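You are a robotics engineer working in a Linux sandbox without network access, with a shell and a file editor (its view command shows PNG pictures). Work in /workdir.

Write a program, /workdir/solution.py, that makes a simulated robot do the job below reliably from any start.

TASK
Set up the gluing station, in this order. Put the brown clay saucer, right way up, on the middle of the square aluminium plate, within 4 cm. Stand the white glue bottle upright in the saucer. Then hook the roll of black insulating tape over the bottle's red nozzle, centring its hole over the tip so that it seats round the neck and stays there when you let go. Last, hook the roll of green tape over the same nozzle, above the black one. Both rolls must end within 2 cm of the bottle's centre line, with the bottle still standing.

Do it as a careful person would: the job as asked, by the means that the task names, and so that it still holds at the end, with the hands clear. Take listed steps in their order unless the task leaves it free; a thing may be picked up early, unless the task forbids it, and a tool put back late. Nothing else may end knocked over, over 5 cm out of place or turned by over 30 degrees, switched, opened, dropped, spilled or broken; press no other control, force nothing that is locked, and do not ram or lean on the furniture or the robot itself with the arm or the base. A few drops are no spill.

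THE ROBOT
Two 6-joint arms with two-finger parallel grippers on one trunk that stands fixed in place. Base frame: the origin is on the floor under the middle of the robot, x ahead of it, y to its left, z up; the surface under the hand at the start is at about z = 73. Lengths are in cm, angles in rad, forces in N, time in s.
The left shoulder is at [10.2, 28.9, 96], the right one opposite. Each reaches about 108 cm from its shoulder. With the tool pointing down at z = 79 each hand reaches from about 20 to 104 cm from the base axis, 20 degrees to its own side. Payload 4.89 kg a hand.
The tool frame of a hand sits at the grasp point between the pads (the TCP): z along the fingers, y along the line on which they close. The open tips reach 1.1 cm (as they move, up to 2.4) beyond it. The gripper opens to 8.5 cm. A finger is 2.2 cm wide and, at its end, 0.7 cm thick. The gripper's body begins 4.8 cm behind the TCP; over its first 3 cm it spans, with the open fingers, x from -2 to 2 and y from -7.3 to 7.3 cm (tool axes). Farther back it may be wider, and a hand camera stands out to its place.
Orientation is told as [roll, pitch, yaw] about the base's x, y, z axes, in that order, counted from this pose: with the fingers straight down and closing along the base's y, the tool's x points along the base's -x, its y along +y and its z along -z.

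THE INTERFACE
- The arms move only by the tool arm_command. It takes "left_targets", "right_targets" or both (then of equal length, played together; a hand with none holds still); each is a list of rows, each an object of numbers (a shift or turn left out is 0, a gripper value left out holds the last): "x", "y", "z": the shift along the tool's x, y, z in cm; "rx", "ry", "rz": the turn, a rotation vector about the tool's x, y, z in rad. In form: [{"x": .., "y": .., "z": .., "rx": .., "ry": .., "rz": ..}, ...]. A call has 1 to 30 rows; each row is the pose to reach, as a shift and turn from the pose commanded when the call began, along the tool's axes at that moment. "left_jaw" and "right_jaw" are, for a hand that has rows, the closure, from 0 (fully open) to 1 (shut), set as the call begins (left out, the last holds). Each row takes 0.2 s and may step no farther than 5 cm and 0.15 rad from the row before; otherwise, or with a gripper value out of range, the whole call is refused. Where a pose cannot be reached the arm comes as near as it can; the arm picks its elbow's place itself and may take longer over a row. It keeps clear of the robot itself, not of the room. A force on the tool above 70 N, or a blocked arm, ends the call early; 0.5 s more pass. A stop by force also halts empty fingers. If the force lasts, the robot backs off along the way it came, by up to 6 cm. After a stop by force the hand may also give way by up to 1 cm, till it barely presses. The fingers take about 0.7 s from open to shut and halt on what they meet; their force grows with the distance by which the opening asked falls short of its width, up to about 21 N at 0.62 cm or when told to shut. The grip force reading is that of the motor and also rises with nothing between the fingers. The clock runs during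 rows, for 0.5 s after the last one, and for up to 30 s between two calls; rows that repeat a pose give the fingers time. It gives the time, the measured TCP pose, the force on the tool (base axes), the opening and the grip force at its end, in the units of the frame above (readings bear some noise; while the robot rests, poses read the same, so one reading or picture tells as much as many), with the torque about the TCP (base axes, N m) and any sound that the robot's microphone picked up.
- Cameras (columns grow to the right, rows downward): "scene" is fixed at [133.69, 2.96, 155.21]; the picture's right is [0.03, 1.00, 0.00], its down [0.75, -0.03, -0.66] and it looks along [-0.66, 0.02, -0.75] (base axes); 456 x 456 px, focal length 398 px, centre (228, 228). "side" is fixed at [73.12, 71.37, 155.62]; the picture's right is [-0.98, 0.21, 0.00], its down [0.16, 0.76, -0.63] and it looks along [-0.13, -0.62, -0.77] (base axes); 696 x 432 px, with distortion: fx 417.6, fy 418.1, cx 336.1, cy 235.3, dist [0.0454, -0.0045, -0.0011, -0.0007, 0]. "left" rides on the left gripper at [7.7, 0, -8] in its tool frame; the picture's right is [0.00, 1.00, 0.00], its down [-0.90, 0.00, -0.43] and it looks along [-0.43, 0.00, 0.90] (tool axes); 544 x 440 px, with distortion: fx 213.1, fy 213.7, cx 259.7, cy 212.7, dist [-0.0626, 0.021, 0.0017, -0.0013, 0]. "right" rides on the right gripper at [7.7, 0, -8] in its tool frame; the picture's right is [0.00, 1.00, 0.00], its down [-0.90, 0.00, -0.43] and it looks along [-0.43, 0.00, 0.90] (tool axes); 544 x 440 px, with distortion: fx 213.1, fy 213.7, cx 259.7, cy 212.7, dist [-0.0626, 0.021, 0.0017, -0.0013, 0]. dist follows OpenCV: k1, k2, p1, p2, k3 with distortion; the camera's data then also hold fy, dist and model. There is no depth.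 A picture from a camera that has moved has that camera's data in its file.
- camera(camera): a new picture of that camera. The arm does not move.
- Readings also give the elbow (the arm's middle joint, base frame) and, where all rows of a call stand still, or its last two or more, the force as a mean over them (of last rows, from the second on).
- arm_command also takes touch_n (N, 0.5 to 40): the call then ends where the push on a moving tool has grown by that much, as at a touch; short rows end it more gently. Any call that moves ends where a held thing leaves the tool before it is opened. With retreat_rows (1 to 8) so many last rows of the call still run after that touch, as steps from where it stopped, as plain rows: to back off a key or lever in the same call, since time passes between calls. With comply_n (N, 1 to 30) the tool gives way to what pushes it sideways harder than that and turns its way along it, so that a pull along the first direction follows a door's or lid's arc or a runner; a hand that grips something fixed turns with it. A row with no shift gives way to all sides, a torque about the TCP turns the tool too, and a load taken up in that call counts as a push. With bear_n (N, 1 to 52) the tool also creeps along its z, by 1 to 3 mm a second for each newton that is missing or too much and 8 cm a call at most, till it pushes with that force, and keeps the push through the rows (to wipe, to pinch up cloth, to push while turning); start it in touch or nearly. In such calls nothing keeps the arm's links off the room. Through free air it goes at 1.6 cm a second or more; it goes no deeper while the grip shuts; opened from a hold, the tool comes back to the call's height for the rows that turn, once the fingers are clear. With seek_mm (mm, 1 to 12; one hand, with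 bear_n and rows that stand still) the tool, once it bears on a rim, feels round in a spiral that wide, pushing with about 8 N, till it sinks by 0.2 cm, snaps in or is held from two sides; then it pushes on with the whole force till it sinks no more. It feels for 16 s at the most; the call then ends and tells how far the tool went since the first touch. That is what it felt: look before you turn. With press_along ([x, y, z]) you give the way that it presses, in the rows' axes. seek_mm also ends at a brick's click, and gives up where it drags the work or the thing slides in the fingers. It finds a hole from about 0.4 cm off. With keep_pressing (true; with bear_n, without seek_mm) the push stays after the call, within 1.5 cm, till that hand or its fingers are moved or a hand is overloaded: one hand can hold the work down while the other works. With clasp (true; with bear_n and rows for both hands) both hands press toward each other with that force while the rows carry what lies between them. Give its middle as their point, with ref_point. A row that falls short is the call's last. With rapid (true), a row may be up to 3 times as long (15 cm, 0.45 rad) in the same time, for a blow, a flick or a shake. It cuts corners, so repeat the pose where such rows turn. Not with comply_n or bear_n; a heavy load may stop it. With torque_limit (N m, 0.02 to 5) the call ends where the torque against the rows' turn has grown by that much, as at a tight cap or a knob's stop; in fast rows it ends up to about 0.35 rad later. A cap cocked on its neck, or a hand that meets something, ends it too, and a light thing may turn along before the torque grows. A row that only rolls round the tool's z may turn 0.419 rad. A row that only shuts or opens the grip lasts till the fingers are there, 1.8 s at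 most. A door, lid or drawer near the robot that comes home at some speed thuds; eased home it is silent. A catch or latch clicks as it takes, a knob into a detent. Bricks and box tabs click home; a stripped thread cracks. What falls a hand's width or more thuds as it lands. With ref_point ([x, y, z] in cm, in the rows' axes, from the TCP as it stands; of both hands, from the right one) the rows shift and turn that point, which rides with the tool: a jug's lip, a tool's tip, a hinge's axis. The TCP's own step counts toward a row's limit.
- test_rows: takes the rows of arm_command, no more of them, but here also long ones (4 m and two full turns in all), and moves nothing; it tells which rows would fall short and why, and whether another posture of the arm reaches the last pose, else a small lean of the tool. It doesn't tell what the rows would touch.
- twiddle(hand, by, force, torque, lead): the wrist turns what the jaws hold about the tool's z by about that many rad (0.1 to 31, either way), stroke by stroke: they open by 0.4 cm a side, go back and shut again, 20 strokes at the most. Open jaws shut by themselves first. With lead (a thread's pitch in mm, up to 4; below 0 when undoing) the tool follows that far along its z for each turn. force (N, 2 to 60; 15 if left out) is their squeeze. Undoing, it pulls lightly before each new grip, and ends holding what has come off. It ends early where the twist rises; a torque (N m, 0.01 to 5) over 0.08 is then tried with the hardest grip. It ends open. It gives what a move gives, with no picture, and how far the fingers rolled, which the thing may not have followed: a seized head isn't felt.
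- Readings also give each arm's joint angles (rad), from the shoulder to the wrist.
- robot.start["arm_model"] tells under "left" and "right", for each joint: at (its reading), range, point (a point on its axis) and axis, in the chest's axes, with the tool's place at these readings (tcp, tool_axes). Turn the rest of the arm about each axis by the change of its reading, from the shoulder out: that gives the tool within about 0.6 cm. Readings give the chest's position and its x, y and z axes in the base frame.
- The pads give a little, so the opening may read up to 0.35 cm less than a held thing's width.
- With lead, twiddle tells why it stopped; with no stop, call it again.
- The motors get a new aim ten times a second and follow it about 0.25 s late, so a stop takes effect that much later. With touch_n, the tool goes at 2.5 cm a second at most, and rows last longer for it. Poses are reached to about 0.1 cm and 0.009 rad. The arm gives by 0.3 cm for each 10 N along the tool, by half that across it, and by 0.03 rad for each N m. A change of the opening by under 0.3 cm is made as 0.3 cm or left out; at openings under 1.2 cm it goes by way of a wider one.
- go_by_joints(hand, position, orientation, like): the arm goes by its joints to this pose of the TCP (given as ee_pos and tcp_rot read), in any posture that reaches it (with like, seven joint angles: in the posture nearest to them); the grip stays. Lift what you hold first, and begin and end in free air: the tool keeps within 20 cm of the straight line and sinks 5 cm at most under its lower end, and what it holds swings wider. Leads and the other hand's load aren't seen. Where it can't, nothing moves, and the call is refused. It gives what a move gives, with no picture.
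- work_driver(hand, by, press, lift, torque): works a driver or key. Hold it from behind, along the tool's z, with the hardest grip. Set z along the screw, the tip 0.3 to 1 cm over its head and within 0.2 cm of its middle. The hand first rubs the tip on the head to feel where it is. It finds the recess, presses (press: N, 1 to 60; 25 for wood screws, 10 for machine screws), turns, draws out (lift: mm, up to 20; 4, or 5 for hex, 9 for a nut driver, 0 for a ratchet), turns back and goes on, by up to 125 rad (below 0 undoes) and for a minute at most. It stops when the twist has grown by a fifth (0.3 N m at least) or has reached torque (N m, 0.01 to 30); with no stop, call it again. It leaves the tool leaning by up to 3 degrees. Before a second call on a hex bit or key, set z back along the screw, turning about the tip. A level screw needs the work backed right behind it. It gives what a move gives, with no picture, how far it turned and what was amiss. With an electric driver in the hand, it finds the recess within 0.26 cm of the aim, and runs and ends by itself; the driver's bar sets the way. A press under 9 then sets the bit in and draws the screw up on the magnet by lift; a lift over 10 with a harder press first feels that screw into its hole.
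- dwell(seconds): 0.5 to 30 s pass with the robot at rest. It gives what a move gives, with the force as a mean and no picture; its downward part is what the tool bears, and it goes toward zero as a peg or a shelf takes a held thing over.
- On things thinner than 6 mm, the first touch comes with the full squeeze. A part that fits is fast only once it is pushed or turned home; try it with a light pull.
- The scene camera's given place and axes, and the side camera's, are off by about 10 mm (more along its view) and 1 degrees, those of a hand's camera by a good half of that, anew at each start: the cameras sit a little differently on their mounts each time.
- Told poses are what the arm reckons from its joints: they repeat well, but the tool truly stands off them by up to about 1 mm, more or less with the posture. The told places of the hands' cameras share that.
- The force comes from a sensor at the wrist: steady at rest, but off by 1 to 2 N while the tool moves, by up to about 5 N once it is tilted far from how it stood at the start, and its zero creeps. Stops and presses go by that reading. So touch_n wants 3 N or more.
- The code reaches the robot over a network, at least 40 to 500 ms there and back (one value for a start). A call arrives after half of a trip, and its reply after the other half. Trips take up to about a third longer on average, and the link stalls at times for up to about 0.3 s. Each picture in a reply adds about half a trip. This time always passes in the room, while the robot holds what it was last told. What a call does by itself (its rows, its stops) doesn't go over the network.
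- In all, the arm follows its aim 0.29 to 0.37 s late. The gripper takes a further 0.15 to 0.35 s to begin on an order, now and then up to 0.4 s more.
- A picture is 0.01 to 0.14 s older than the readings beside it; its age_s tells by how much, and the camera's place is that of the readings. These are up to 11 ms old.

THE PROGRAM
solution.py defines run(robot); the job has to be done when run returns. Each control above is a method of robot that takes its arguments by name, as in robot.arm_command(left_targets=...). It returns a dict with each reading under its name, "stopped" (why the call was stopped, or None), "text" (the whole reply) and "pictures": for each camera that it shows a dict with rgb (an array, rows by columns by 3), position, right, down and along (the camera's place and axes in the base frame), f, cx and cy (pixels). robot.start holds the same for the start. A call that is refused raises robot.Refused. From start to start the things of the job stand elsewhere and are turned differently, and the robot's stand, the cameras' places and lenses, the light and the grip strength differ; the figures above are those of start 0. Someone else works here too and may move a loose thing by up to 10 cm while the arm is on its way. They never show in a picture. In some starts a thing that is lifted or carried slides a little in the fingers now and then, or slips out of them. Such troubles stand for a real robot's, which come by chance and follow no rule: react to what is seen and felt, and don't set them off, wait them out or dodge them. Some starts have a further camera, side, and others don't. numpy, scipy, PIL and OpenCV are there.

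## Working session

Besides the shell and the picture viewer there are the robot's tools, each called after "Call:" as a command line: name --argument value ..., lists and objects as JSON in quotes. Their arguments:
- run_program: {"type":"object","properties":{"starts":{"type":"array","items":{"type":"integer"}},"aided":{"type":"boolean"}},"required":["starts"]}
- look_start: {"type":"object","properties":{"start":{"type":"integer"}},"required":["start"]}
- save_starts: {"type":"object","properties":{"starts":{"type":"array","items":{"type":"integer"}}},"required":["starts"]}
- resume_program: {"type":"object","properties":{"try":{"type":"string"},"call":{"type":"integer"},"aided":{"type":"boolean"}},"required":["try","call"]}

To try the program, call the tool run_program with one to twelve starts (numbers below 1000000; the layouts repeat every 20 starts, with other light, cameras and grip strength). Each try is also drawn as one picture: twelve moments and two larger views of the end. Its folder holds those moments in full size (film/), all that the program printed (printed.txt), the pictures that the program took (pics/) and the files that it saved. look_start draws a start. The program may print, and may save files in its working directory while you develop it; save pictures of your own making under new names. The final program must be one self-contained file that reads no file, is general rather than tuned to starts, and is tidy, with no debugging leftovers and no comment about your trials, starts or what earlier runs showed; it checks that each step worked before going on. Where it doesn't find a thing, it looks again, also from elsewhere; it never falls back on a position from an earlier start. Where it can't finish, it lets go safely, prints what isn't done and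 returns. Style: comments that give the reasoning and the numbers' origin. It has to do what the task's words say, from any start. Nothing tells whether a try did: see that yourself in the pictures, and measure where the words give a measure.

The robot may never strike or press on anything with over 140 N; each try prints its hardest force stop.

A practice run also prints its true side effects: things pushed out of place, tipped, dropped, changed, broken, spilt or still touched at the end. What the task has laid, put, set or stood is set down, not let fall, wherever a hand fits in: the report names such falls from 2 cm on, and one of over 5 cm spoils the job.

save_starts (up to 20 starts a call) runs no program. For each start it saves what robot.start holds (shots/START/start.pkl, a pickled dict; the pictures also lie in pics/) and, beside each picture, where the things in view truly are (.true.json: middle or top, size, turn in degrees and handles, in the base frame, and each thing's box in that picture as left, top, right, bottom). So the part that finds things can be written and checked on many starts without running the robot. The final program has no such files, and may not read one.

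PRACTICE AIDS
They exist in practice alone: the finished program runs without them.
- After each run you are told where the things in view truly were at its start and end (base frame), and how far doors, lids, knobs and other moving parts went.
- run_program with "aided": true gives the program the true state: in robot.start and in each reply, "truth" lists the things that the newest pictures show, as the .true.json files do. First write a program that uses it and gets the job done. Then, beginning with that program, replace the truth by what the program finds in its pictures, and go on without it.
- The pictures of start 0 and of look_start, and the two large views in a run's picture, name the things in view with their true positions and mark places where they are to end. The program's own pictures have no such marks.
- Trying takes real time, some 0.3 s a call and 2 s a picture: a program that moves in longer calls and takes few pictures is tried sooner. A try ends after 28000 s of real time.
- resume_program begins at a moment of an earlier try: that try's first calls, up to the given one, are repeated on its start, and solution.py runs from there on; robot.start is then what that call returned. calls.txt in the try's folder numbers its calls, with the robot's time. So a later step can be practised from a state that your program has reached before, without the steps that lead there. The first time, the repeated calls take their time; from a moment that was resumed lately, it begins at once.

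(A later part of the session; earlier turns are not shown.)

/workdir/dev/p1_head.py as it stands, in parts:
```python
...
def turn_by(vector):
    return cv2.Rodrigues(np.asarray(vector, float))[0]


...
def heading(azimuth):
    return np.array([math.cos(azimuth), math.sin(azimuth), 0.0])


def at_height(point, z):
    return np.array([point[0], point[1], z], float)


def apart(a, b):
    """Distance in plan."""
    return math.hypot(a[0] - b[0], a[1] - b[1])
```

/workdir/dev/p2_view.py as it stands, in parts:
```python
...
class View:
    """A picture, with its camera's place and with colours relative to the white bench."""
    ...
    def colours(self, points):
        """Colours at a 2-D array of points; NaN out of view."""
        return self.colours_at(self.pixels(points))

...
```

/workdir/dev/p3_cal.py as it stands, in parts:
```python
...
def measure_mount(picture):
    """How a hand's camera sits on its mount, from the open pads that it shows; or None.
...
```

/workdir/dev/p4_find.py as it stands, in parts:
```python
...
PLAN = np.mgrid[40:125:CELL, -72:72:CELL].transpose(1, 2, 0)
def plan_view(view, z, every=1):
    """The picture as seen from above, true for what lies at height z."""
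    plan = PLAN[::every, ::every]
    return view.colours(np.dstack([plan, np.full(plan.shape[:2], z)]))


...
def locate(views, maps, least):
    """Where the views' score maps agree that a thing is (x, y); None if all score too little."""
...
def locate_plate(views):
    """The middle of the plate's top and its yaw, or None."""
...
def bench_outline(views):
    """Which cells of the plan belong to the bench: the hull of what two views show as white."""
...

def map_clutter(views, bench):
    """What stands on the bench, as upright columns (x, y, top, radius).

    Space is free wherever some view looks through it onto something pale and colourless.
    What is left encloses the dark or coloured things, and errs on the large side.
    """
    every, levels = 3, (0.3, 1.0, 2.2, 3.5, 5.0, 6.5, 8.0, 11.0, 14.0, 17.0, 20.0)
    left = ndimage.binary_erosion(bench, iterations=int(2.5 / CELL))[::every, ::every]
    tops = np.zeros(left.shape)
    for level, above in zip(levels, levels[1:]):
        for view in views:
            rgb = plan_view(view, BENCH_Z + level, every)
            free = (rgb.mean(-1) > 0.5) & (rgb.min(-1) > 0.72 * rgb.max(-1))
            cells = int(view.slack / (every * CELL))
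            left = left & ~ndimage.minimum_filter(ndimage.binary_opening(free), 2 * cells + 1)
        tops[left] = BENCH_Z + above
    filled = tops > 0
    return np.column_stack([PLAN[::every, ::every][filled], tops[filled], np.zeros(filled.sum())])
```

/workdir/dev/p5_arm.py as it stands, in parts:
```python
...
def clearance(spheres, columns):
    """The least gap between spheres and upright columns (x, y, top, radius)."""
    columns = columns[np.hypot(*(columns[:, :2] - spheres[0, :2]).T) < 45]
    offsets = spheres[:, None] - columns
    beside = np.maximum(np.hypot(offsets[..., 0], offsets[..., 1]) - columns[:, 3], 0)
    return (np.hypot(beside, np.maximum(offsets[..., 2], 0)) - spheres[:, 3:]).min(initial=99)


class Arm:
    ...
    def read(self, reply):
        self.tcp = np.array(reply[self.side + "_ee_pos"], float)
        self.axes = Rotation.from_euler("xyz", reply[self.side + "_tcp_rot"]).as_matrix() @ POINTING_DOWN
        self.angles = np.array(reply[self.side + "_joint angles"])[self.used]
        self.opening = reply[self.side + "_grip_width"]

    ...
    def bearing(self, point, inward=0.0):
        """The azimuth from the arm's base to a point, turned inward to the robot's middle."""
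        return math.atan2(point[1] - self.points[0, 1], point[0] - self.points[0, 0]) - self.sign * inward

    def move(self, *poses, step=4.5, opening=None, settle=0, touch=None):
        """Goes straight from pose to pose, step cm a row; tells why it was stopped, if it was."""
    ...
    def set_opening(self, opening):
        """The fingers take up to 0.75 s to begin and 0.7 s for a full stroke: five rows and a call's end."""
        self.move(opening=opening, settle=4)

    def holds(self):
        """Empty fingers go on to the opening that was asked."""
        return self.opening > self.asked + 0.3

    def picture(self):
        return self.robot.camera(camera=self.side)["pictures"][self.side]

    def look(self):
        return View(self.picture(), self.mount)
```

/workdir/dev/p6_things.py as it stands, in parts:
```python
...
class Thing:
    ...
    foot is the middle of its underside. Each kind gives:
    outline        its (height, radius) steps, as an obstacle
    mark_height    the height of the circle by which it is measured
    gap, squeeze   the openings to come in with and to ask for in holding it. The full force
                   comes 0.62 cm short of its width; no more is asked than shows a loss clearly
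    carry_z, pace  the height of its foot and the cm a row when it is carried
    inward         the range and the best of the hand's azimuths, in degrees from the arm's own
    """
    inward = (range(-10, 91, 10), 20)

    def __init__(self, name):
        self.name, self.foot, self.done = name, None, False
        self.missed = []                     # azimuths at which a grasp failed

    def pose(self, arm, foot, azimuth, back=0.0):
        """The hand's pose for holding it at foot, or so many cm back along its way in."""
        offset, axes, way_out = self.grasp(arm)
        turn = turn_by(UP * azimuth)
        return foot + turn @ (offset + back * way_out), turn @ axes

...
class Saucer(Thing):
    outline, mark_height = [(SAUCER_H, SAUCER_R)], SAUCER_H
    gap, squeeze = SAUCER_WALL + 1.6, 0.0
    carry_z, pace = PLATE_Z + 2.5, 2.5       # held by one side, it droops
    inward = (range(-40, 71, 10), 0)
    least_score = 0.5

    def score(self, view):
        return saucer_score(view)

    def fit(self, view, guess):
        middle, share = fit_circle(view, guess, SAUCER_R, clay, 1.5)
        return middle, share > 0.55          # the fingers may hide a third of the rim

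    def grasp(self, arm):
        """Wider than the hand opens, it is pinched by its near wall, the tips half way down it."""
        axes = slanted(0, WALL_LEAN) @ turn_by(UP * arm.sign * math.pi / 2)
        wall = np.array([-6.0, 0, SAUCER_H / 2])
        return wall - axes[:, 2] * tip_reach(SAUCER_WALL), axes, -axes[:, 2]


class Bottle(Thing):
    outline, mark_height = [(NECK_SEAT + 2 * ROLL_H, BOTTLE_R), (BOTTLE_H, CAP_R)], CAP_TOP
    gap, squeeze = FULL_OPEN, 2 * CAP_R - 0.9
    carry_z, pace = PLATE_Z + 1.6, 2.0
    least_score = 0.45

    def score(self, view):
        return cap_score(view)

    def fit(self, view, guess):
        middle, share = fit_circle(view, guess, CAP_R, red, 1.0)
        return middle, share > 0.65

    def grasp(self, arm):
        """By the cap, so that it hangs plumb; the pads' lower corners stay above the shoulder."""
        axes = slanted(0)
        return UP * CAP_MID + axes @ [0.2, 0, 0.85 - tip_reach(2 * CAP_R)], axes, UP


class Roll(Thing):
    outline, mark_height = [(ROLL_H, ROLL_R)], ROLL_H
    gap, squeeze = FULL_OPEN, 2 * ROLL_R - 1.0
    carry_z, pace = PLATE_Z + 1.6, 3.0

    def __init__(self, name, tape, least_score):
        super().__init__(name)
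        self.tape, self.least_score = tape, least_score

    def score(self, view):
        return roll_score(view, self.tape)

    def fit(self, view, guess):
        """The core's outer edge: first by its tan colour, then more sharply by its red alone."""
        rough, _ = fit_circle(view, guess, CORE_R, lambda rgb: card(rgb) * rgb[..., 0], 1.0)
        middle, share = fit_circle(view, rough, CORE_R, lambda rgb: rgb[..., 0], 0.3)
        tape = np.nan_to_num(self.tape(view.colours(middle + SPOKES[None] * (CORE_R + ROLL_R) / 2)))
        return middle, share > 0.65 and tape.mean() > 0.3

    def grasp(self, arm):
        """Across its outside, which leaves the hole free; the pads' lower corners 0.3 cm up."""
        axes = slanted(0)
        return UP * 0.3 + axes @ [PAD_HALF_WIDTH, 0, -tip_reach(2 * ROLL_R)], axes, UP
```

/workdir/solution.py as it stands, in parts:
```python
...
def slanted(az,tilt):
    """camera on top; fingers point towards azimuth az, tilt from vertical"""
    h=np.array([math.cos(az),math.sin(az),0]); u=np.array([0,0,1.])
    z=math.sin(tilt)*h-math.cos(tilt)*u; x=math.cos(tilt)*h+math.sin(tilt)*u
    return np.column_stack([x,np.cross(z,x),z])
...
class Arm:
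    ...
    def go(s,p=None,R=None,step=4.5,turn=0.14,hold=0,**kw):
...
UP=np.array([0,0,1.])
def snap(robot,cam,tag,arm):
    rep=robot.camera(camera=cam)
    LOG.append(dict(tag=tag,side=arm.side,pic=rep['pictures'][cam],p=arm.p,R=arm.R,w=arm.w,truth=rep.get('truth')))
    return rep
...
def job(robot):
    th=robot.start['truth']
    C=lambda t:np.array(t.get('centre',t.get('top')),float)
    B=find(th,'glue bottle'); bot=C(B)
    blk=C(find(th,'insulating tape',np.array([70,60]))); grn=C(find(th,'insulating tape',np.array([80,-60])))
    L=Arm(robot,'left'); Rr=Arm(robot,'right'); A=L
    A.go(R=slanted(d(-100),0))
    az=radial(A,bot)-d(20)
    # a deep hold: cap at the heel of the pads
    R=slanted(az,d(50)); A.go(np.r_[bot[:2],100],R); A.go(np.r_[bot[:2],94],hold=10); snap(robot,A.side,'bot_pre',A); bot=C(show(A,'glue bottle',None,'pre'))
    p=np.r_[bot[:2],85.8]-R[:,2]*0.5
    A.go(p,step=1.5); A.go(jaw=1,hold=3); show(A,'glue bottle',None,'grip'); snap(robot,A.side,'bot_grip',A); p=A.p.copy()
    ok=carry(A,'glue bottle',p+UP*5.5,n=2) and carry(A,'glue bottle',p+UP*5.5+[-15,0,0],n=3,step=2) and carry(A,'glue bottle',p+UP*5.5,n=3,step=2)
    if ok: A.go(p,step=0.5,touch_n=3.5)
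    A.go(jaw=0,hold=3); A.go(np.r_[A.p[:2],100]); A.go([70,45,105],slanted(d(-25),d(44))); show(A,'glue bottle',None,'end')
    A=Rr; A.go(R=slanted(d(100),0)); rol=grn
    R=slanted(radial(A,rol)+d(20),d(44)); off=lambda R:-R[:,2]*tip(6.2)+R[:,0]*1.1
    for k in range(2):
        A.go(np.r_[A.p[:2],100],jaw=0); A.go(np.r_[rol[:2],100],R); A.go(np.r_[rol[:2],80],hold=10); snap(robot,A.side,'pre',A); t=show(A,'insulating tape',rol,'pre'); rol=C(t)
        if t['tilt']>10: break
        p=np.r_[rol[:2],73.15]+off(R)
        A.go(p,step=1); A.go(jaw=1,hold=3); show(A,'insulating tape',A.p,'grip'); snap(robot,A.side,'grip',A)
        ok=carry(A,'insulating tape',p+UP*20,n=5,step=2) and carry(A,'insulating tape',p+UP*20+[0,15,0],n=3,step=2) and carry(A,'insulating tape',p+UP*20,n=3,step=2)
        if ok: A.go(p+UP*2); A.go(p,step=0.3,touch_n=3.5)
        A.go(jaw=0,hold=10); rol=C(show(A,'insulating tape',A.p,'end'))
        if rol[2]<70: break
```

```bash
cd /workdir; cat > dev/p7_job.py <<'EOF'


# ---------------------------------------------------------------- the job

TRAVEL_Z = PLATE_Z + SAUCER_FLOOR + BOTTLE_H + 6     # the tips hang up to 4 cm below the TCP
NEAR = 4.5                                           # from here on, the way in is felt for
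TOUCH = 3.5                                          # N: just over the moving sensor's error
BESIDE = SAUCER_R + BOTTLE_R + 2                     # from the saucer's middle, where a load rises
PARK = (60, 46, 106)                                 # for the left hand; the right one mirrors it
LOOKOUTS = [(80, 22, 104), (68, 38, 104), (84, 44, 104), (62, 20, 106)]


class Hitch(Exception):
    """A try went wrong; the thing is looked for and tried again."""


def crowding(gap):
    """The cost of a gap, in cm of detour: none from 3 cm on, 45 where things would touch."""
    return 5 * max(0.0, 3 - gap) ** 2


class Station:
    def __init__(self, robot):
        self.robot = robot
        self.arms = [Arm(robot, "left"), Arm(robot, "right")]
        self.saucer, self.bottle = Saucer("saucer"), Bottle("glue bottle")
        # Green tape is dull from afar, and its colour is rare, so a lower score will do.
        self.rolls = [Roll("black roll", black, 0.25), Roll("green roll", green, 0.12)]
        self.things = [self.saucer, self.bottle] + self.rolls
        self.plate = self.plate_yaw = None
        self.clutter = np.zeros((0, 4))
        self.working = None                  # the arm that is out over the bench

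    # ---- looking

    def fixed_views(self):
        names = [name for name in self.robot.start["pictures"] if name not in ("left", "right")]
        return [View(self.robot.camera(camera=name)["pictures"][name]) for name in names]

    def stand_at(self, arm, place):
        tcp = np.array(place, float) * [1, arm.sign, 1]
        arm.move((at_height(arm.tcp, max(arm.tcp[2], TRAVEL_Z)), arm.axes),
                 (tcp, slanted(arm.bearing(tcp, math.radians(20)))), opening=FULL_OPEN, settle=2)

    def park(self):
        if self.working:
            self.stand_at(self.working, PARK)
            self.working = None

    def survey(self):
        """Calibrates the hands' cameras; finds the plate, the things and what is in the way."""
        views = []
        for arm in self.arms:
            # The camera comes on top by half a turn of the wrist, which has room one way only.
            arm.move((arm.tcp + 0, slanted(arm.sign * math.radians(-100), 0)))
            pictures, mounts = [self.robot.start["pictures"][arm.side]], []
            for lookout in LOOKOUTS:
                self.stand_at(arm, lookout)
                pictures.append(arm.picture())
                mount = measure_mount(pictures[-1])
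                mounts += [] if mount is None else [mount]
                if len(mounts) == 2:
                    break
            if mounts:
                arm.mount = np.mean(mounts, axis=0)
            views += [View(picture, arm.mount) for picture in pictures]
            self.stand_at(arm, PARK)
        views += self.fixed_views()
        self.plate, self.plate_yaw = locate_plate(views) or (None, None)
        if self.plate is None:
            raise Hitch("the plate is not to be seen")
        for thing in self.things:
            self.spot(thing, views)
        clutter = map_clutter(views, bench_outline(views))
        other = self.beyond_plate(clutter[:, :2]) > 1.5
        for thing in self.things:
            if thing.foot is not None:
                other &= np.hypot(*(clutter[:, :2] - thing.foot[:2]).T) > thing.outline[0][1] + 1.5
        self.clutter = clutter[other]

    def beyond_plate(self, places):
        """How far places lie outside the plate's edge; negative on it."""
        local = (np.asarray(places)[..., :2] - self.plate[:2]) @ turn_by(UP * self.plate_yaw)[:2, :2]
        return np.abs(local).max(-1) - sum(PLATE_SIDES) / 4

    def floor(self, place):
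        return PLATE_Z if self.beyond_plate(place) < 0 else BENCH_Z

    def spot(self, thing, views, within=np.inf, wrong=()):
        """Finds the thing roughly: within so far of its last place, away from the wrong places."""
        allowed = np.ones(PLAN.shape[:2], bool)
        if thing.foot is not None:
            allowed &= np.linalg.norm(PLAN - thing.foot[:2], axis=-1) < within
        for place in wrong:
            allowed &= np.linalg.norm(PLAN - place[:2], axis=-1) > 4
        place = locate(views, [thing.score(view) * allowed for view in views], thing.least_score)
        if place is not None:
            thing.foot = at_height(place, self.floor(place))
        return place is not None

    def measure(self, thing, view):
        """Its exact foot if it is at its place or up to 13 cm from it, else None."""
        guesses = [thing.foot + UP * lift for lift in thing.lifts]
        for guess in guesses:
            foot = thing.measure(view, guess)
            if foot is not None:
                break
        else:
            if not self.spot(thing, [view], within=13):
                return None
            foot = thing.measure(view, thing.foot)
            if foot is None:
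                return None
        # A distance that comes from apparent size errs by its square; the floor is known better.
        floor, mark = self.floor(foot), foot + UP * thing.mark_height - view.place
        if not self.in_saucer(thing, foot) and abs(foot[2] - floor) < 0.3 + mark @ mark / 1200:
            foot = foot + mark * (floor - foot[2]) / mark[2]
        return foot

    def in_saucer(self, thing, foot):
        return thing is not self.saucer and self.saucer.foot is not None and apart(foot, self.saucer.foot) < SAUCER_R

    def watch(self, arm, thing):
        """Looks until the thing lies still, and notes its place; the last view, None if it isn't seen."""
        for _ in range(6):
            view, before = arm.look(), thing.foot
            foot = self.measure(thing, view)
            if foot is None:
                thing.foot = before
                return None
            thing.foot = foot
            if apart(foot, before) < 0.4:
                break
            self.robot.dwell(seconds=0.5)
        return view

    def find(self, thing):
        """Brings a hand's camera plumb above the thing and measures it; gives that view."""
        wrong = []
        for round_ in range(2 * len(LOOKOUTS)):
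            for _ in range(3):
                if thing.foot is None:
                    break
                aim = thing.foot
                arm, azimuth = self.lookout_over(aim)
                self.travel(arm, (at_height(aim, TRAVEL_Z), slanted(azimuth)), FULL_OPEN)
                view = self.watch(arm, thing)
                if view is None:
                    wrong.append(aim)
                    break
                if apart(aim, thing.foot) < 2.5:
                    return view
            self.park()
            views = []
            for arm in self.arms:
                self.stand_at(arm, LOOKOUTS[round_ % len(LOOKOUTS)])
                views.append(arm.look())
                self.stand_at(arm, PARK)
            if not self.spot(thing, views + self.fixed_views(), wrong=wrong[1:]):
                thing.foot = None
                if round_ >= len(LOOKOUTS) - 1:
                    break
        thing.foot = None
        return None

    # ---- planning

    def obstacles(self, but):
        others = [thing.columns() for thing in self.things if thing is not but and thing.foot is not None]
        return np.vstack([self.clutter] + others)

    def lookout_over(self, place):
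        """The arm on that side if it can look down on the place, and its azimuth."""
        arms = sorted(self.arms, key=lambda arm: apart(arm.points[0], place) - 20 * (arm is self.working))
        for arm, inward in itertools.product(arms, (20, 10, 40)):
            azimuth = arm.bearing(place, math.radians(inward))
            if arm.spheres([(at_height(place, TRAVEL_Z), slanted(azimuth))], FULL_OPEN):
                return arm, azimuth
        raise Hitch("it is out of reach")

    def stances(self, arm, thing, foot, columns):
        """(cost, azimuth) for the ways in which the arm can hold the thing at foot, best first."""
        choices, best = thing.inward
        found = []
        for inward in choices:
            azimuth = arm.bearing(foot, math.radians(inward))
            low = thing.pose(arm, foot, azimuth)
            poses = [(at_height(low[0], TRAVEL_Z), low[1]), thing.pose(arm, foot, azimuth, NEAR), low]
            spheres = arm.spheres(poses, thing.gap)
            if spheres:
                cost = abs(inward - best) / 5 + crowding(min(clearance(s, columns) for s in spheres))
                found.append((cost, azimuth))
        return sorted(found)

    def choose_grasp(self, thing, view):
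        """The arm and azimuth with most room, here and where the thing is to go."""
        columns = np.vstack([self.obstacles(thing), map_litter(view, thing.foot, thing.outline[0][1])])
        options = []
        for arm in self.arms:
            ends = self.stances(arm, thing, self.goal(thing), self.obstacles(thing) if not isinstance(thing, Roll) else self.clutter)
            for cost, azimuth in self.stances(arm, thing, thing.foot, columns) if ends else ():
                cost += apart(arm.points[0], thing.foot) / 3 + 5 * (arm is not self.working)
                cost += sum(15 for missed in thing.missed if abs(missed - azimuth) < 0.3)
                options.append((cost + ends[0][0], arm.side, arm, azimuth, ends[0][1]))
        if not options:
            raise Hitch("it is out of reach")
        return min(options)[2:]

    def plan_carry(self, arm, thing, azimuth, end, end_azimuth):
        """Poses that lift the thing and carry it to above end: low and straight where there is room."""
        columns, start = self.obstacles(thing), thing.foot
        middle = (start + end) / 2
        routes = [(apart(start, via) + apart(via, end) + 4 * rise, rise, via)
                  for via in middle + np.mgrid[-24:25:8, -24:25:8, 0:1].reshape(3, -1).T
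                  for rise in (0, 2.5, 5, 9, 14, 20)]
        best = (np.inf, None)
        for length, rise, via in sorted(routes, key=lambda route: route[0]):
            if length >= best[0]:
                break
            z = max(thing.carry_z + rise, start[2] + 1.5)
            legs = [np.linspace(a, b, math.ceil(apart(a, b) / thing.pace) + 1)[1:] for a, b in ((start, via), (via, end))]
            feet = [at_height(place, z) for place in np.vstack([start] + legs)]
            poses = [thing.pose(arm, foot, a) for foot, a in zip(feet, np.linspace(azimuth, end_azimuth, len(feet)))]
            # What is under the load counts a little too: that is what it would fall on.
            cost = length + sum(crowding(clearance(thing.spheres(foot), columns) + 1.5)
                                + 0.05 * crowding(clearance(thing.spheres(at_height(foot, BENCH_Z)), columns))
                                for foot in feet)
            if cost < best[0]:
                spheres = arm.spheres(poses, thing.squeeze + 1)
                cost += sum(crowding(clearance(s, columns) + 0.5) for s in spheres) if spheres else np.inf
            if cost < best[0]:
                best = (cost, poses)
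        if best[1] is None:
            raise Hitch("there is no way to carry it")
        return best[1]

    def goal(self, thing):
        """Where the thing's foot belongs."""
        if thing is self.saucer:
            return self.plate
        if thing is self.bottle:
            return at_height(self.saucer.foot, PLATE_Z + SAUCER_FLOOR)
        return at_height(self.bottle.foot, PLATE_Z + SAUCER_FLOOR + NECK_SEAT + ROLL_H * self.rolls.index(thing))

    def in_place(self, thing):
        goal = self.goal(thing)
        return apart(thing.foot, goal) < thing.tolerance and abs(thing.foot[2] - goal[2]) < 0.7

    # ---- moving

    def travel(self, arm, pose, opening):
        """Takes the empty hand up, across above everything, and down to the pose."""
        if self.working is not arm:
            self.park()
            self.working = arm
        arm.move((at_height(arm.tcp, max(arm.tcp[2], TRAVEL_Z)), arm.axes),
                 (at_height(pose[0], TRAVEL_Z), pose[1]), pose, opening=opening, settle=2)
        if np.linalg.norm(arm.tcp - pose[0]) > 1:
            raise Hitch("the arm fell short")

    def check_unmoved(self, arm, thing):
        before = thing.foot
        if self.watch(arm, thing) is None or apart(before, thing.foot) > 1.3:
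            raise Hitch("it has been moved")
        if thing is self.saucer:
            thing.foot = before              # seen from the side, its thick rim misleads by 0.5 cm

    def pick(self, arm, thing, azimuth, end, end_azimuth):
        """Grips the thing; gives the poses that carry it to above end."""
        near = thing.pose(arm, thing.foot, azimuth, NEAR)
        self.travel(arm, (near[0] + 6 * UP, near[1]), thing.gap)
        self.check_unmoved(arm, thing)
        way = self.plan_carry(arm, thing, azimuth, end, end_azimuth)
        arm.move(thing.pose(arm, thing.foot, azimuth, NEAR), step=2, settle=1)
        self.check_unmoved(arm, thing)
        aim = thing.foot
        pose = thing.pose(arm, aim, azimuth)
        arm.move(pose, step=0.7, touch=6, settle=1)
        if np.linalg.norm(arm.tcp - pose[0]) > 0.6:
            thing.missed.append(azimuth)
            raise Hitch("the fingers met something on the way in")
        if thing is not self.saucer:
            self.check_unmoved(arm, thing)
            if apart(aim, thing.foot) > 0.3:
                arm.move(thing.pose(arm, thing.foot, azimuth), step=0.5)
        arm.set_opening(thing.squeeze)
        if not arm.holds() or arm.opening > thing.squeeze + 1.5:
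            thing.missed.append(azimuth)
            raise Hitch("the grasp did not take")
        return way

    def carry(self, arm, thing, *poses, **how):
        """Moves with the thing in hand; tells whether the move was stopped."""
        stopped = arm.move(*poses, **how)
        self.follow(arm, thing)
        if not arm.holds() or "left the tool" in (stopped or ""):
            raise Hitch("it slipped out of the fingers")
        return stopped

    def follow(self, arm, thing):
        offset, axes, _ = thing.grasp(arm)
        thing.foot = arm.tcp - arm.axes @ axes.T @ offset

    def shifted(self, arm, shift):
        return arm.tcp + shift, arm.axes

    def lower(self, arm, thing, z):
        """Lets the thing down by feel; its foot should meet something at z. Gives how much sooner it did."""
        for _ in range(2):
            self.carry(arm, thing, self.shifted(arm, UP * (z - 1.0 - thing.foot[2])), step=0.17, touch=TOUCH)
            if thing.foot[2] < z + 1.5:
                break
            self.carry(arm, thing, self.shifted(arm, 0.5 * UP), step=0.5)
        return thing.foot[2] - z

    def let_go(self, arm, thing):
        """Opens a little first, so that a thing which stands askew settles between the pads."""
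        if arm.asked < thing.gap:
            arm.set_opening(min(thing.gap, thing.squeeze + 2.3))
        if arm.asked < thing.gap:
            arm.set_opening(thing.gap)
        if arm.tcp[2] < TRAVEL_Z - 1:
            _, axes, way_out = thing.grasp(arm)
            arm.move(self.shifted(arm, min(NEAR, TRAVEL_Z - arm.tcp[2]) * arm.axes @ axes.T @ way_out), step=1.2)

    def put_saucer(self, arm, azimuth):
        self.carry(arm, self.saucer, self.saucer.pose(arm, self.plate + 2 * UP, azimuth), step=1)
        self.lower(arm, self.saucer, PLATE_Z)

    def put_bottle(self, arm, azimuth):
        bottle, view = self.bottle, arm.look()
        foot = self.saucer.measure(view, self.saucer.foot)
        held = bottle.measure(view, bottle.foot)
        slid = np.zeros(3) if held is None else held - bottle.foot
        over = at_height(self.saucer.foot, PLATE_Z + SAUCER_H + 1.5) - slid
        self.carry(arm, bottle, bottle.pose(arm, at_height(bottle.foot, max(over[2], bottle.foot[2])), azimuth),
                   bottle.pose(arm, at_height(over, max(over[2], bottle.foot[2])), azimuth),
                   bottle.pose(arm, over - 2 * UP, azimuth), step=1.5)
        self.lower(arm, bottle, self.goal(bottle)[2] - slid[2])

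    def hook(self, arm, roll, azimuth):
        seat, cap_top = self.goal(roll), self.bottle.foot[2] + CAP_TOP
        held = roll.measure(arm.look(), roll.foot)
        slid = np.zeros(3) if held is None else held - roll.foot
        over = at_height(seat, self.bottle.foot[2] + BOTTLE_H + 1.8) - slid
        self.carry(arm, roll, roll.pose(arm, at_height(roll.foot, over[2]), azimuth), roll.pose(arm, over, azimuth), settle=1)
        for _ in range(3):
            for z in (cap_top + 1.6, None):
                view = arm.look()
                hole, cap = roll.measure(view, roll.foot + slid), self.bottle.measure(view, self.bottle.foot)
                if hole is not None:
                    slid = hole - roll.foot
                shift = at_height((self.bottle.foot if cap is None else cap) - roll.foot - slid, 0)
                print("    hook", None if hole is None else slid.round(2), None if cap is None else (cap - self.bottle.foot).round(2), shift.round(2))
                if z is not None:
                    self.carry(arm, roll, self.shifted(arm, shift), self.shifted(arm, shift + UP * (z - roll.foot[2] - slid[2])), step=1.2, settle=1)
                elif np.linalg.norm(shift) > 0.04:
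                    self.carry(arm, roll, self.shifted(arm, shift), step=0.5)
            if self.lower(arm, roll, seat[2] - slid[2]) < 0.5:
                return
            self.carry(arm, roll, self.shifted(arm, UP * (cap_top + 1.6 - roll.foot[2] - slid[2])), step=0.7, settle=1)
        self.lower(arm, roll, seat[2] - slid[2])

    def put_in_place(self, thing):
        """One step of the job. Each try begins with a look, which is also the check of the last."""
        for tries_left in range(10, -1, -1):
            arm = None
            try:
                view = self.find(thing)
                if view is None:
                    return "it is not to be found"
                if self.in_place(thing):
                    thing.done = True
                    return None
                if not tries_left:
                    break
                arm, azimuth, end_azimuth = self.choose_grasp(thing, view)
                end = self.goal(thing) - (thing is not self.saucer) * BESIDE * heading(end_azimuth)
                self.carry(arm, thing, *self.pick(arm, thing, azimuth, end, end_azimuth), settle=1)
                if thing is self.saucer:
                    self.put_saucer(arm, end_azimuth)
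                elif thing is self.bottle:
                    self.put_bottle(arm, end_azimuth)
                else:
                    self.hook(arm, thing, end_azimuth)
            except Hitch as hitch:
                print(f"The {thing.name}: {hitch}.")
                if thing.foot is not None and apart(thing.foot, self.goal(thing)) > 2:
                    thing.foot = at_height(thing.foot, self.floor(thing.foot))
            if arm:
                self.let_go(arm, thing)
        return "every try failed"


def run(robot):
    station = Station(robot)
    station.survey()
    for thing in station.things:
        why = station.put_in_place(thing)
        if why:
            print(f"Not done: the {thing.name}: {why}")
            break
    station.park()
EOF
python3 - <<'EOF'
import re
p='/workdir/dev/p6_things.py'; s=open(p).read()
s=s.replace("    inward = (range(-10, 91, 10), 20)\n\n    def __init__","    inward = (range(-10, 91, 10), 20)\n    lifts = (0,)\n\n    def __init__")
s=s.replace("    least_score = 0.5\n","    least_score, tolerance = 0.5, 2.0\n").replace("    least_score = 0.45\n","    least_score, tolerance = 0.45, 1.3\n")
s=s.replace("    carry_z, pace = PLATE_Z + 1.6, 3.0\n","    carry_z, pace = PLATE_Z + 1.6, 3.0\n    tolerance = 0.7\n")
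open(p,'w').write(s)
p='/workdir/dev/p4_find.py'; s=open(p).read()
s=s.replace('''            rgb = plan_view(view, BENCH_Z + level, every)
            free = (rgb.mean(-1) > 0.5) & (rgb.min(-1) > 0.72 * rgb.max(-1))
''','''            free = bare(plan_view(view, BENCH_Z + level, every))
''')
s=s.replace('''def map_clutter(''','''def bare(rgb):
    """Pale and colourless: the bench or the plate, even in shade."""
    return (rgb.mean(-1) > 0.5) & (rgb.min(-1) > 0.72 * rgb.max(-1))


def map_clutter(''')
s+='''

def map_litter(view, foot, radius):
    """What lies just round a thing and is too thin to show from afar, as columns 1 cm high."""
    around = foot + SPOKES[::2, None] * np.arange(radius + 0.6, radius + 3.5, 0.4)[:, None]
    taken = around[~bare(view.colours(around + 0.4 * UP))]
    return np.column_stack([taken + UP, np.zeros(len(taken))])
'''
open(p,'w').write(s)
EOF
cat > dev/tail.py <<'EOF'


# ================= development wrapper =================
import sys, pickle, traceback, time as _time
LOG = []
class Spy:
    def __init__(s, robot):
        s._r = robot; s.start = robot.start; s.Refused = robot.Refused; s.n = 0; s.truth = robot.start.get('truth'); s.t = 0; s.last = {}
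    def _things(s):
        o = []
        for t in s.truth or []:
            if t['name'] in ('clay saucer', 'glue bottle', 'insulating tape'):
                key = t['name'][:3]; v = tuple(t['centre']) + (t['tilt'],)
                old = s.last.setdefault(key, [])
                if not any(np.abs(np.subtract(v, w)).max() < 0.15 for w in old[-4:]):
                    o.append(f"{key}{tuple(t['centre'])}t{t['tilt']}"); old.append(v)
        return ' '.join(o)
    def __getattr__(s, name):
        def call(**kw):
            rep = getattr(s._r, name)(**kw); s.n += 1
            s.truth = rep.get('truth', s.truth); s.t = rep.get('time', s.t)
            who = '<'.join(f.name for f in traceback.extract_stack()[-2:-6:-1] if f.name not in ('move', 'picture', 'look', 'run', '_run', 'put_in_place', '<listcomp>', 'carry'))
            if name == 'arm_command':
                side = 'left' if 'left_targets' in kw else 'right'
                print(f"#{s.n} t{s.t:.1f} {side[0]} {who} n{len(kw[side+'_targets'])} {rep[side+'_ee_pos']} w{rep[side+'_grip_width']} Fz{rep[side+'_force'][2]} {(rep['stopped'] or '')[:32]} {s._things()}")
            elif name == 'camera':
                LOG.append(dict(n=s.n, cam=kw['camera'], who=who, pic=rep['pictures'][kw['camera']], truth=rep.get('truth')))
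                print(f"#{s.n} pic {kw['camera']} {who} {s._things()}")
            else:
                print(f"#{s.n} t{s.t:.1f} {name} {s._things()}")
            return rep
        return call
_run = run
_init = Station.__init__
def _spy_init(self, robot):
    global ST
    _init(self, robot); ST = self
Station.__init__ = _spy_init
_watch = Station.watch
def _spy_watch(self, arm, thing):
    v = _watch(self, arm, thing); print('    watch', thing.name, None if v is None else thing.foot.round(2)); return v
Station.watch = _spy_watch
_choose = Station.choose_grasp
def _spy_choose(self, thing, view):
    r = _choose(self, thing, view); print('    choose', r[0].side, np.degrees(r[1:]).round(), 'bearing', round(math.degrees(r[0].bearing(thing.foot)))); return r
Station.choose_grasp = _spy_choose
def run(robot):
    out = sys.stdout; sys.stdout = open('out.txt', 'w', buffering=1)
    try:
        _run(Spy(robot))
    except Exception:
        traceback.print_exc(file=sys.stdout); print(traceback.format_exc()[-400:], file=out)
    finally:
        state = {k: getattr(ST, k, None) for k in ('plate', 'plate_yaw', 'clutter')}
        state['mounts'] = {a.side: a.mount for a in ST.arms}
        print('state', state['plate'], state['plate_yaw'], state['mounts'])
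        pickle.dump(dict(log=LOG, start={k: v for k, v in robot.start.items()}, **state), open('log.pkl', 'wb'))
        sys.stdout.close(); sys.stdout = out
        print(''.join(l for l in open('out.txt') if l[0] not in '# s'), end='')
EOF
cat > dev/build.sh <<'EOF'
#!/bin/sh
cd /workdir/dev
cat p[1-9]_*.py > core.py
if [ "$1" = final ]; then cp core.py ../solution.py; else cat core.py tail.py > ../solution.py; fi
python3 -m py_compile ../solution.py && rm -rf ../__pycache__ && wc -l core.py
EOF
chmod +x dev/build.sh; dev/build.sh
```

```text
1037 core.py
```

Call:
run_program --starts '[13]' --aided true

```text
start 13: the program ran to its end; ended at 168 s after 93 calls; force stops 0; side effects: none; picture: runs/006_start13/film.png
truly, at the start (base frame, cm): clay saucer middle [70.9, 6.0, 74.2], turned -106.0 degrees; aluminium base plate top [94.1, 0.4, 74.3], turned 0.0 degrees; glue bottle middle [78.0, 36.3, 81.7], turned -44.0 degrees; plant saucer top [70.9, 6.0, 73.5], turned -106.0 degrees; insulating tape middle [62.7, 47.2, 73.9], turned 98.0 degrees; insulating tape middle [83.4, -26.8, 73.9], turned -68.0 degrees; adapter flange middle [64.1, -21.6, 74.0], turned 0.0 degrees; force sensor middle [70.1, -15.4, 75.5], turned 10.0 degrees; thumb nut middle [68.9, -22.6, 73.5], turned 0.0 degrees
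truly, at the end (base frame, cm): clay saucer middle [93.9, 0.2, 75.5], turned -132.0 degrees; aluminium base plate top [94.1, 0.4, 74.3], turned 0.0 degrees; glue bottle middle [94.1, 0.4, 83.5], turned -68.0 degrees; plant saucer top [93.9, 0.2, 74.8], turned -132.0 degrees; insulating tape middle [94.1, 0.3, 87.8], turned 60.0 degrees; insulating tape middle [94.2, 0.4, 89.7], turned -59.0 degrees; short wooden stick middle [77.5, -39.7, 73.3], turned to 0.0 degrees (shut 0.0, open 100.0); short wooden stick middle [80.8, -44.8, 73.3], turned to 0.0 degrees (shut 0.0, open 100.0); adapter flange middle [64.1, -21.6, 74.0], turned 0.0 degrees; short wooden stick middle [84.0, -49.8, 73.3], turned -57.0 degrees; thumb nut middle [68.9, -22.6, 73.5], turned 0.0 degrees; short wooden stick middle [87.3, -54.8, 73.3], turned to -0.0 degrees (shut 0.0, open 100.0); force sensor middle [70.1, -15.4, 75.5], turned 10.0 degrees
truly, parts that move: short wooden stick turns from 0 (shut) to 100 (open) degrees: 0 at the start, 0 to 0 on the way, 0 at the end; short wooden stick turns from 0 (shut) to 100 (open) degrees: 0 at the start, 0 to 0 on the way, 0 at the end; short wooden stick turns from 0 (shut) to 100 (open) degrees: -0 at the start, -0 to -0 on the way, -0 at the end; short wooden stick turns from 0 (shut) to 100 (open) degrees: -0 at the start, -0 to -0 on the way, -0 at the end; sensor case lid turns from 0 (shut) to 105 (open) degrees: -0 at the start, -0 to -0 on the way, -0 at the end
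```

```bash
cd /workdir; cat runs/006_start13/out.txt | cut -c1-190
```

```text
#1 t2.7 l survey n10 [59.93, 34.3, 107.69] w8.53 Fz-0.8  cla(70.9, 6.0, 74.2)t0 glu(78.0, 36.3, 81.7)t0 ins(62.7, 47.2, 73.9)t0 ins(83.4, -26.8, 73.9)t0
#2 t6.1 l stand_at<survey n13 [79.93, 21.98, 104.07] w8.53 Fz-2.1  
#3 pic left survey 
#4 t8.7 l stand_at<survey n8 [68.01, 37.98, 103.97] w8.53 Fz-1.9  
#5 pic left survey 
#6 t11.0 l stand_at<survey n6 [60.0, 45.98, 105.93] w8.53 Fz-2.1  
#7 t13.7 r survey n10 [53.91, -15.29, 105.79] w8.53 Fz-0.2  
#8 t17.0 r stand_at<survey n13 [80.04, -21.91, 104.01] w8.53 Fz3.4  
#9 pic right survey 
#10 t19.6 r stand_at<survey n8 [68.01, -38.02, 103.9] w8.53 Fz3.1  
#11 pic right survey 
#12 t21.9 r stand_at<survey n6 [60.0, -46.02, 106.01] w8.53 Fz2.9  
#13 pic scene fixed_views<survey 
#14 pic side fixed_views<survey 
#15 t30.1 l travel<find n14 [70.87, 5.93, 98.28] w8.53 Fz-2.0  
#16 pic left watch<_spy_watch 
    watch saucer [70.76  6.15 73.  ]
    choose left [  1. -25.] bearing -29
#17 t34.6 l travel<pick n14 [60.69, 5.96, 86.02] w2.29 Fz-1.8  
#18 pic left watch<_spy_watch 
    watch saucer [70.57  5.91 73.  ]
#19 t36.5 l pick n5 [60.78, 6.06, 80.03] w2.29 Fz-1.3  
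#20 pic left watch<_spy_watch 
    watch saucer [70.5   5.91 73.  ]
#21 t39.4 l pick n8 [63.29, 6.03, 76.35] w2.29 Fz-2.0  
#22 t41.8 l set_opening<pick n5 [63.29, 6.02, 76.4] w0.68 Fz0.4  cla(70.7, 6.0, 74.3)t0
#23 t44.9 l  n12 [87.08, 3.62, 79.98] w0.68 Fz-3.9  cla(93.7, 0.3, 77.8)t1
#24 t45.8 l put_saucer n1 [87.15, 3.53, 79.63] w0.68 Fz-3.7  cla(93.8, 0.2, 77.5)t1
#25 t49.4 l lower<put_saucer n18 [87.23, 3.52, 77.68] w0.68 Fz-1.4 stopped in row 15 (left hand): t cla(93.9, 0.2, 75.6)t0
#26 t51.5 l set_opening<let_go n5 [87.23, 3.52, 77.69] w2.33 Fz-1.8  
#27 t53.1 l let_go n4 [84.85, 4.71, 81.42] w2.33 Fz-2.2  
#28 t57.2 l travel<find n17 [93.98, 0.25, 98.29] w8.53 Fz-2.4  
#29 pic left watch<_spy_watch 
    watch saucer [93.84  0.28 74.3 ]
#30 t60.8 l travel<find n13 [78.23, 36.46, 98.2] w8.53 Fz-3.0  
#31 pic left watch<_spy_watch 
    watch glue bottle [77.87 36.38 73.  ]
    choose left [-24. -45.] bearing -4
#32 t62.9 l travel<pick n5 [76.99, 36.79, 98.49] w8.53 Fz-2.3  
#33 pic left watch<_spy_watch 
    watch glue bottle [77.9  36.38 73.  ]
#34 t64.7 l pick n5 [77.03, 36.75, 92.51] w8.53 Fz-2.6  
#35 pic left watch<_spy_watch 
    watch glue bottle [77.91 36.36 73.  ]
#36 t67.7 l pick n8 [76.99, 36.7, 88.0] w8.53 Fz-2.3  
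#37 pic left watch<_spy_watch 
    watch glue bottle [77.94 36.38 73.  ]
#38 t70.5 l set_opening<pick n5 [76.98, 36.71, 88.0] w2.94 Fz-2.4  
#39 t74.8 l  n18 [84.6, 9.71, 90.86] w2.94 Fz-5.2  glu(85.4, 8.9, 84.6)t1
#40 pic left put_bottle 
#41 t78.3 l put_bottle n13 [93.22, 1.04, 91.25] w2.91 Fz-4.5  glu(94.0, 0.3, 85.0)t1
#42 t81.0 l lower<put_bottle n15 [93.25, 1.1, 89.86] w2.91 Fz-3.3 stopped in row 11 (left hand): t glu(94.0, 0.4, 83.6)t1
#43 t83.3 l set_opening<let_go n5 [93.25, 1.1, 89.86] w4.5 Fz-1.7  glu(94.1, 0.4, 83.5)t0
#44 t85.7 l set_opening<let_go n5 [93.25, 1.1, 89.86] w8.53 Fz-1.6  
#45 t87.2 l let_go n4 [93.24, 1.11, 94.32] w8.53 Fz-2.5  
#46 t89.0 l travel<find n5 [93.85, 0.4, 98.32] w8.53 Fz-2.5  
#47 pic left watch<_spy_watch 
    watch glue bottle [93.99  0.49 74.24]
#48 t93.2 l travel<find n17 [62.66, 47.16, 98.34] w8.53 Fz-1.8  
#49 pic left watch<_spy_watch 
    watch black roll [62.56 47.27 73.  ]
    choose left [-15. -45.] bearing 5
#50 t95.7 l travel<pick n7 [62.1, 47.4, 86.0] w8.53 Fz-2.1  
#51 pic left watch<_spy_watch 
    watch black roll [62.59 47.26 73.  ]
#52 t97.5 l pick n5 [62.12, 47.39, 79.89] w8.53 Fz-2.3  
#53 pic left watch<_spy_watch 
    watch black roll [62.62 47.27 73.  ]
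#54 t100.4 l pick n8 [62.12, 47.4, 75.41] w8.53 Fz-2.5  
#55 pic left watch<_spy_watch 
    watch black roll [62.6  47.27 73.  ]
#56 t103.1 l set_opening<pick n5 [62.11, 47.4, 75.42] w6.17 Fz-1.8  
#57 t107.4 l  n18 [84.87, 9.47, 78.42] w6.17 Fz-2.2  ins(85.3, 9.0, 76.9)t0
#58 pic left hook 
#59 t110.0 l hook n8 [93.46, 0.85, 96.01] w6.08 Fz-2.1  ins(93.9, 0.4, 94.5)t0
#60 pic left hook 
    hook [ 0.04 -0.02 -0.04] [ 0.06 -0.04  0.06] [ 0.18 -0.01  0.  ]
#61 t111.9 l hook n5 [93.68, 0.9, 92.8] w6.01 Fz-2.3  ins(94.1, 0.5, 91.3)t1
#62 pic left hook 
    hook [-0.06  0.07 -0.07] [ 0.02 -0.03  0.14] [ 0.02 -0.14  0.  ]
#63 t113.0 l hook n1 [93.7, 0.71, 92.77] w6.01 Fz-2.7  ins(94.1, 0.3, 91.3)t1 ins(83.4, -26.8, 73.9)t0
#64 t118.5 l lower<hook n27 [93.73, 0.75, 89.32] w6.01 Fz-1.1 stopped in row 24 (left hand): t ins(94.1, 0.4, 87.8)t1
#65 t120.6 l set_opening<let_go n5 [93.73, 0.75, 89.32] w7.47 Fz-1.8  
#66 t122.7 l set_opening<let_go n5 [93.73, 0.75, 89.32] w8.53 Fz-1.6  
#67 t124.3 l let_go n4 [93.67, 0.78, 93.82] w8.53 Fz-2.1  
#68 t126.0 l travel<find n5 [94.09, 0.36, 98.28] w8.49 Fz-2.6  
#69 pic left watch<_spy_watch 
    watch black roll [94.03  0.5  86.74]
#70 t130.1 l stand_at<park<travel n16 [60.14, 46.02, 106.05] w8.49 Fz-2.6  
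#71 t133.1 r travel<find n11 [83.2, -26.71, 98.29] w8.53 Fz3.5  
#72 pic right watch<_spy_watch 
    watch green roll [ 83.3  -26.91  73.  ]
    choose right [31. 46.] bearing 11
#73 t135.6 r travel<pick n7 [82.83, -27.19, 85.93] w8.53 Fz3.6  
#74 pic right watch<_spy_watch 
    watch green roll [ 83.34 -26.91  73.  ]
#75 t137.5 r pick n5 [82.92, -27.15, 79.95] w8.53 Fz4.1  
#76 pic right watch<_spy_watch 
    watch green roll [ 83.36 -26.89  73.  ]
#77 t140.4 r pick n8 [82.85, -27.19, 75.44] w8.53 Fz3.8  
#78 pic right watch<_spy_watch 
    watch green roll [ 83.39 -26.89  73.  ]
#79 t143.1 r set_opening<pick n5 [82.84, -27.19, 75.46] w6.11 Fz3.8  
#80 t146.0 r  n11 [85.16, -8.7, 80.76] w6.04 Fz3.3  ins(85.6, -8.2, 79.2)t1
#81 pic right hook 
#82 t149.4 r hook n8 [93.61, 0.18, 95.96] w6.01 Fz3.4  ins(94.0, 0.5, 94.3)t4
#83 pic right hook 
    hook [-0.04 -0.17 -0.15] [ 0.11 -0.23  0.96] [ 0.17 -0.11  0.  ]
#84 t152.2 r hook n5 [93.69, 0.12, 92.91] w6.01 Fz3.3  ins(94.0, 0.4, 91.3)t4
#85 pic right hook 
    hook [-0.07 -0.17 -0.13] [ 0.1  -0.22  0.86] [ 0.1  -0.04  0.  ]
#86 t153.3 r hook n1 [93.82, 0.09, 92.89] w6.01 Fz3.5  ins(94.2, 0.4, 91.2)t4
#87 t156.4 r lower<hook n16 [93.85, 0.09, 91.39] w6.01 Fz4.6 stopped in row 13 (right hand):  ins(94.1, 0.3, 87.8)t4 ins(94.2, 0.4, 89.7)t4
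#88 t158.5 r set_opening<let_go n5 [93.85, 0.09, 91.39] w7.47 Fz3.7  
#89 t160.5 r set_opening<let_go n5 [93.84, 0.09, 91.39] w8.49 Fz3.8  
#90 t162.0 r let_go n4 [93.84, 0.07, 95.87] w8.49 Fz3.4  
#91 t163.7 r travel<find n5 [94.21, 0.45, 98.34] w8.49 Fz3.6  
#92 pic right watch<_spy_watch 
    watch green roll [94.11  0.26 88.75]
#93 t167.8 r stand_at<park n16 [60.01, -45.96, 105.93] w8.49 Fz3.4  
state [93.87684867  0.40447592 74.3       ] 0.0 {'left': array([ 0.03703924, -0.06219349,  0.96680569,  0.00298211,  0.00248342,
       -0.00468133]), 'right': array([ 0.39778639,  0.18181571, -0.2868895 ,  0.00430035,  0.00227689,
       -0.00104149])}
```

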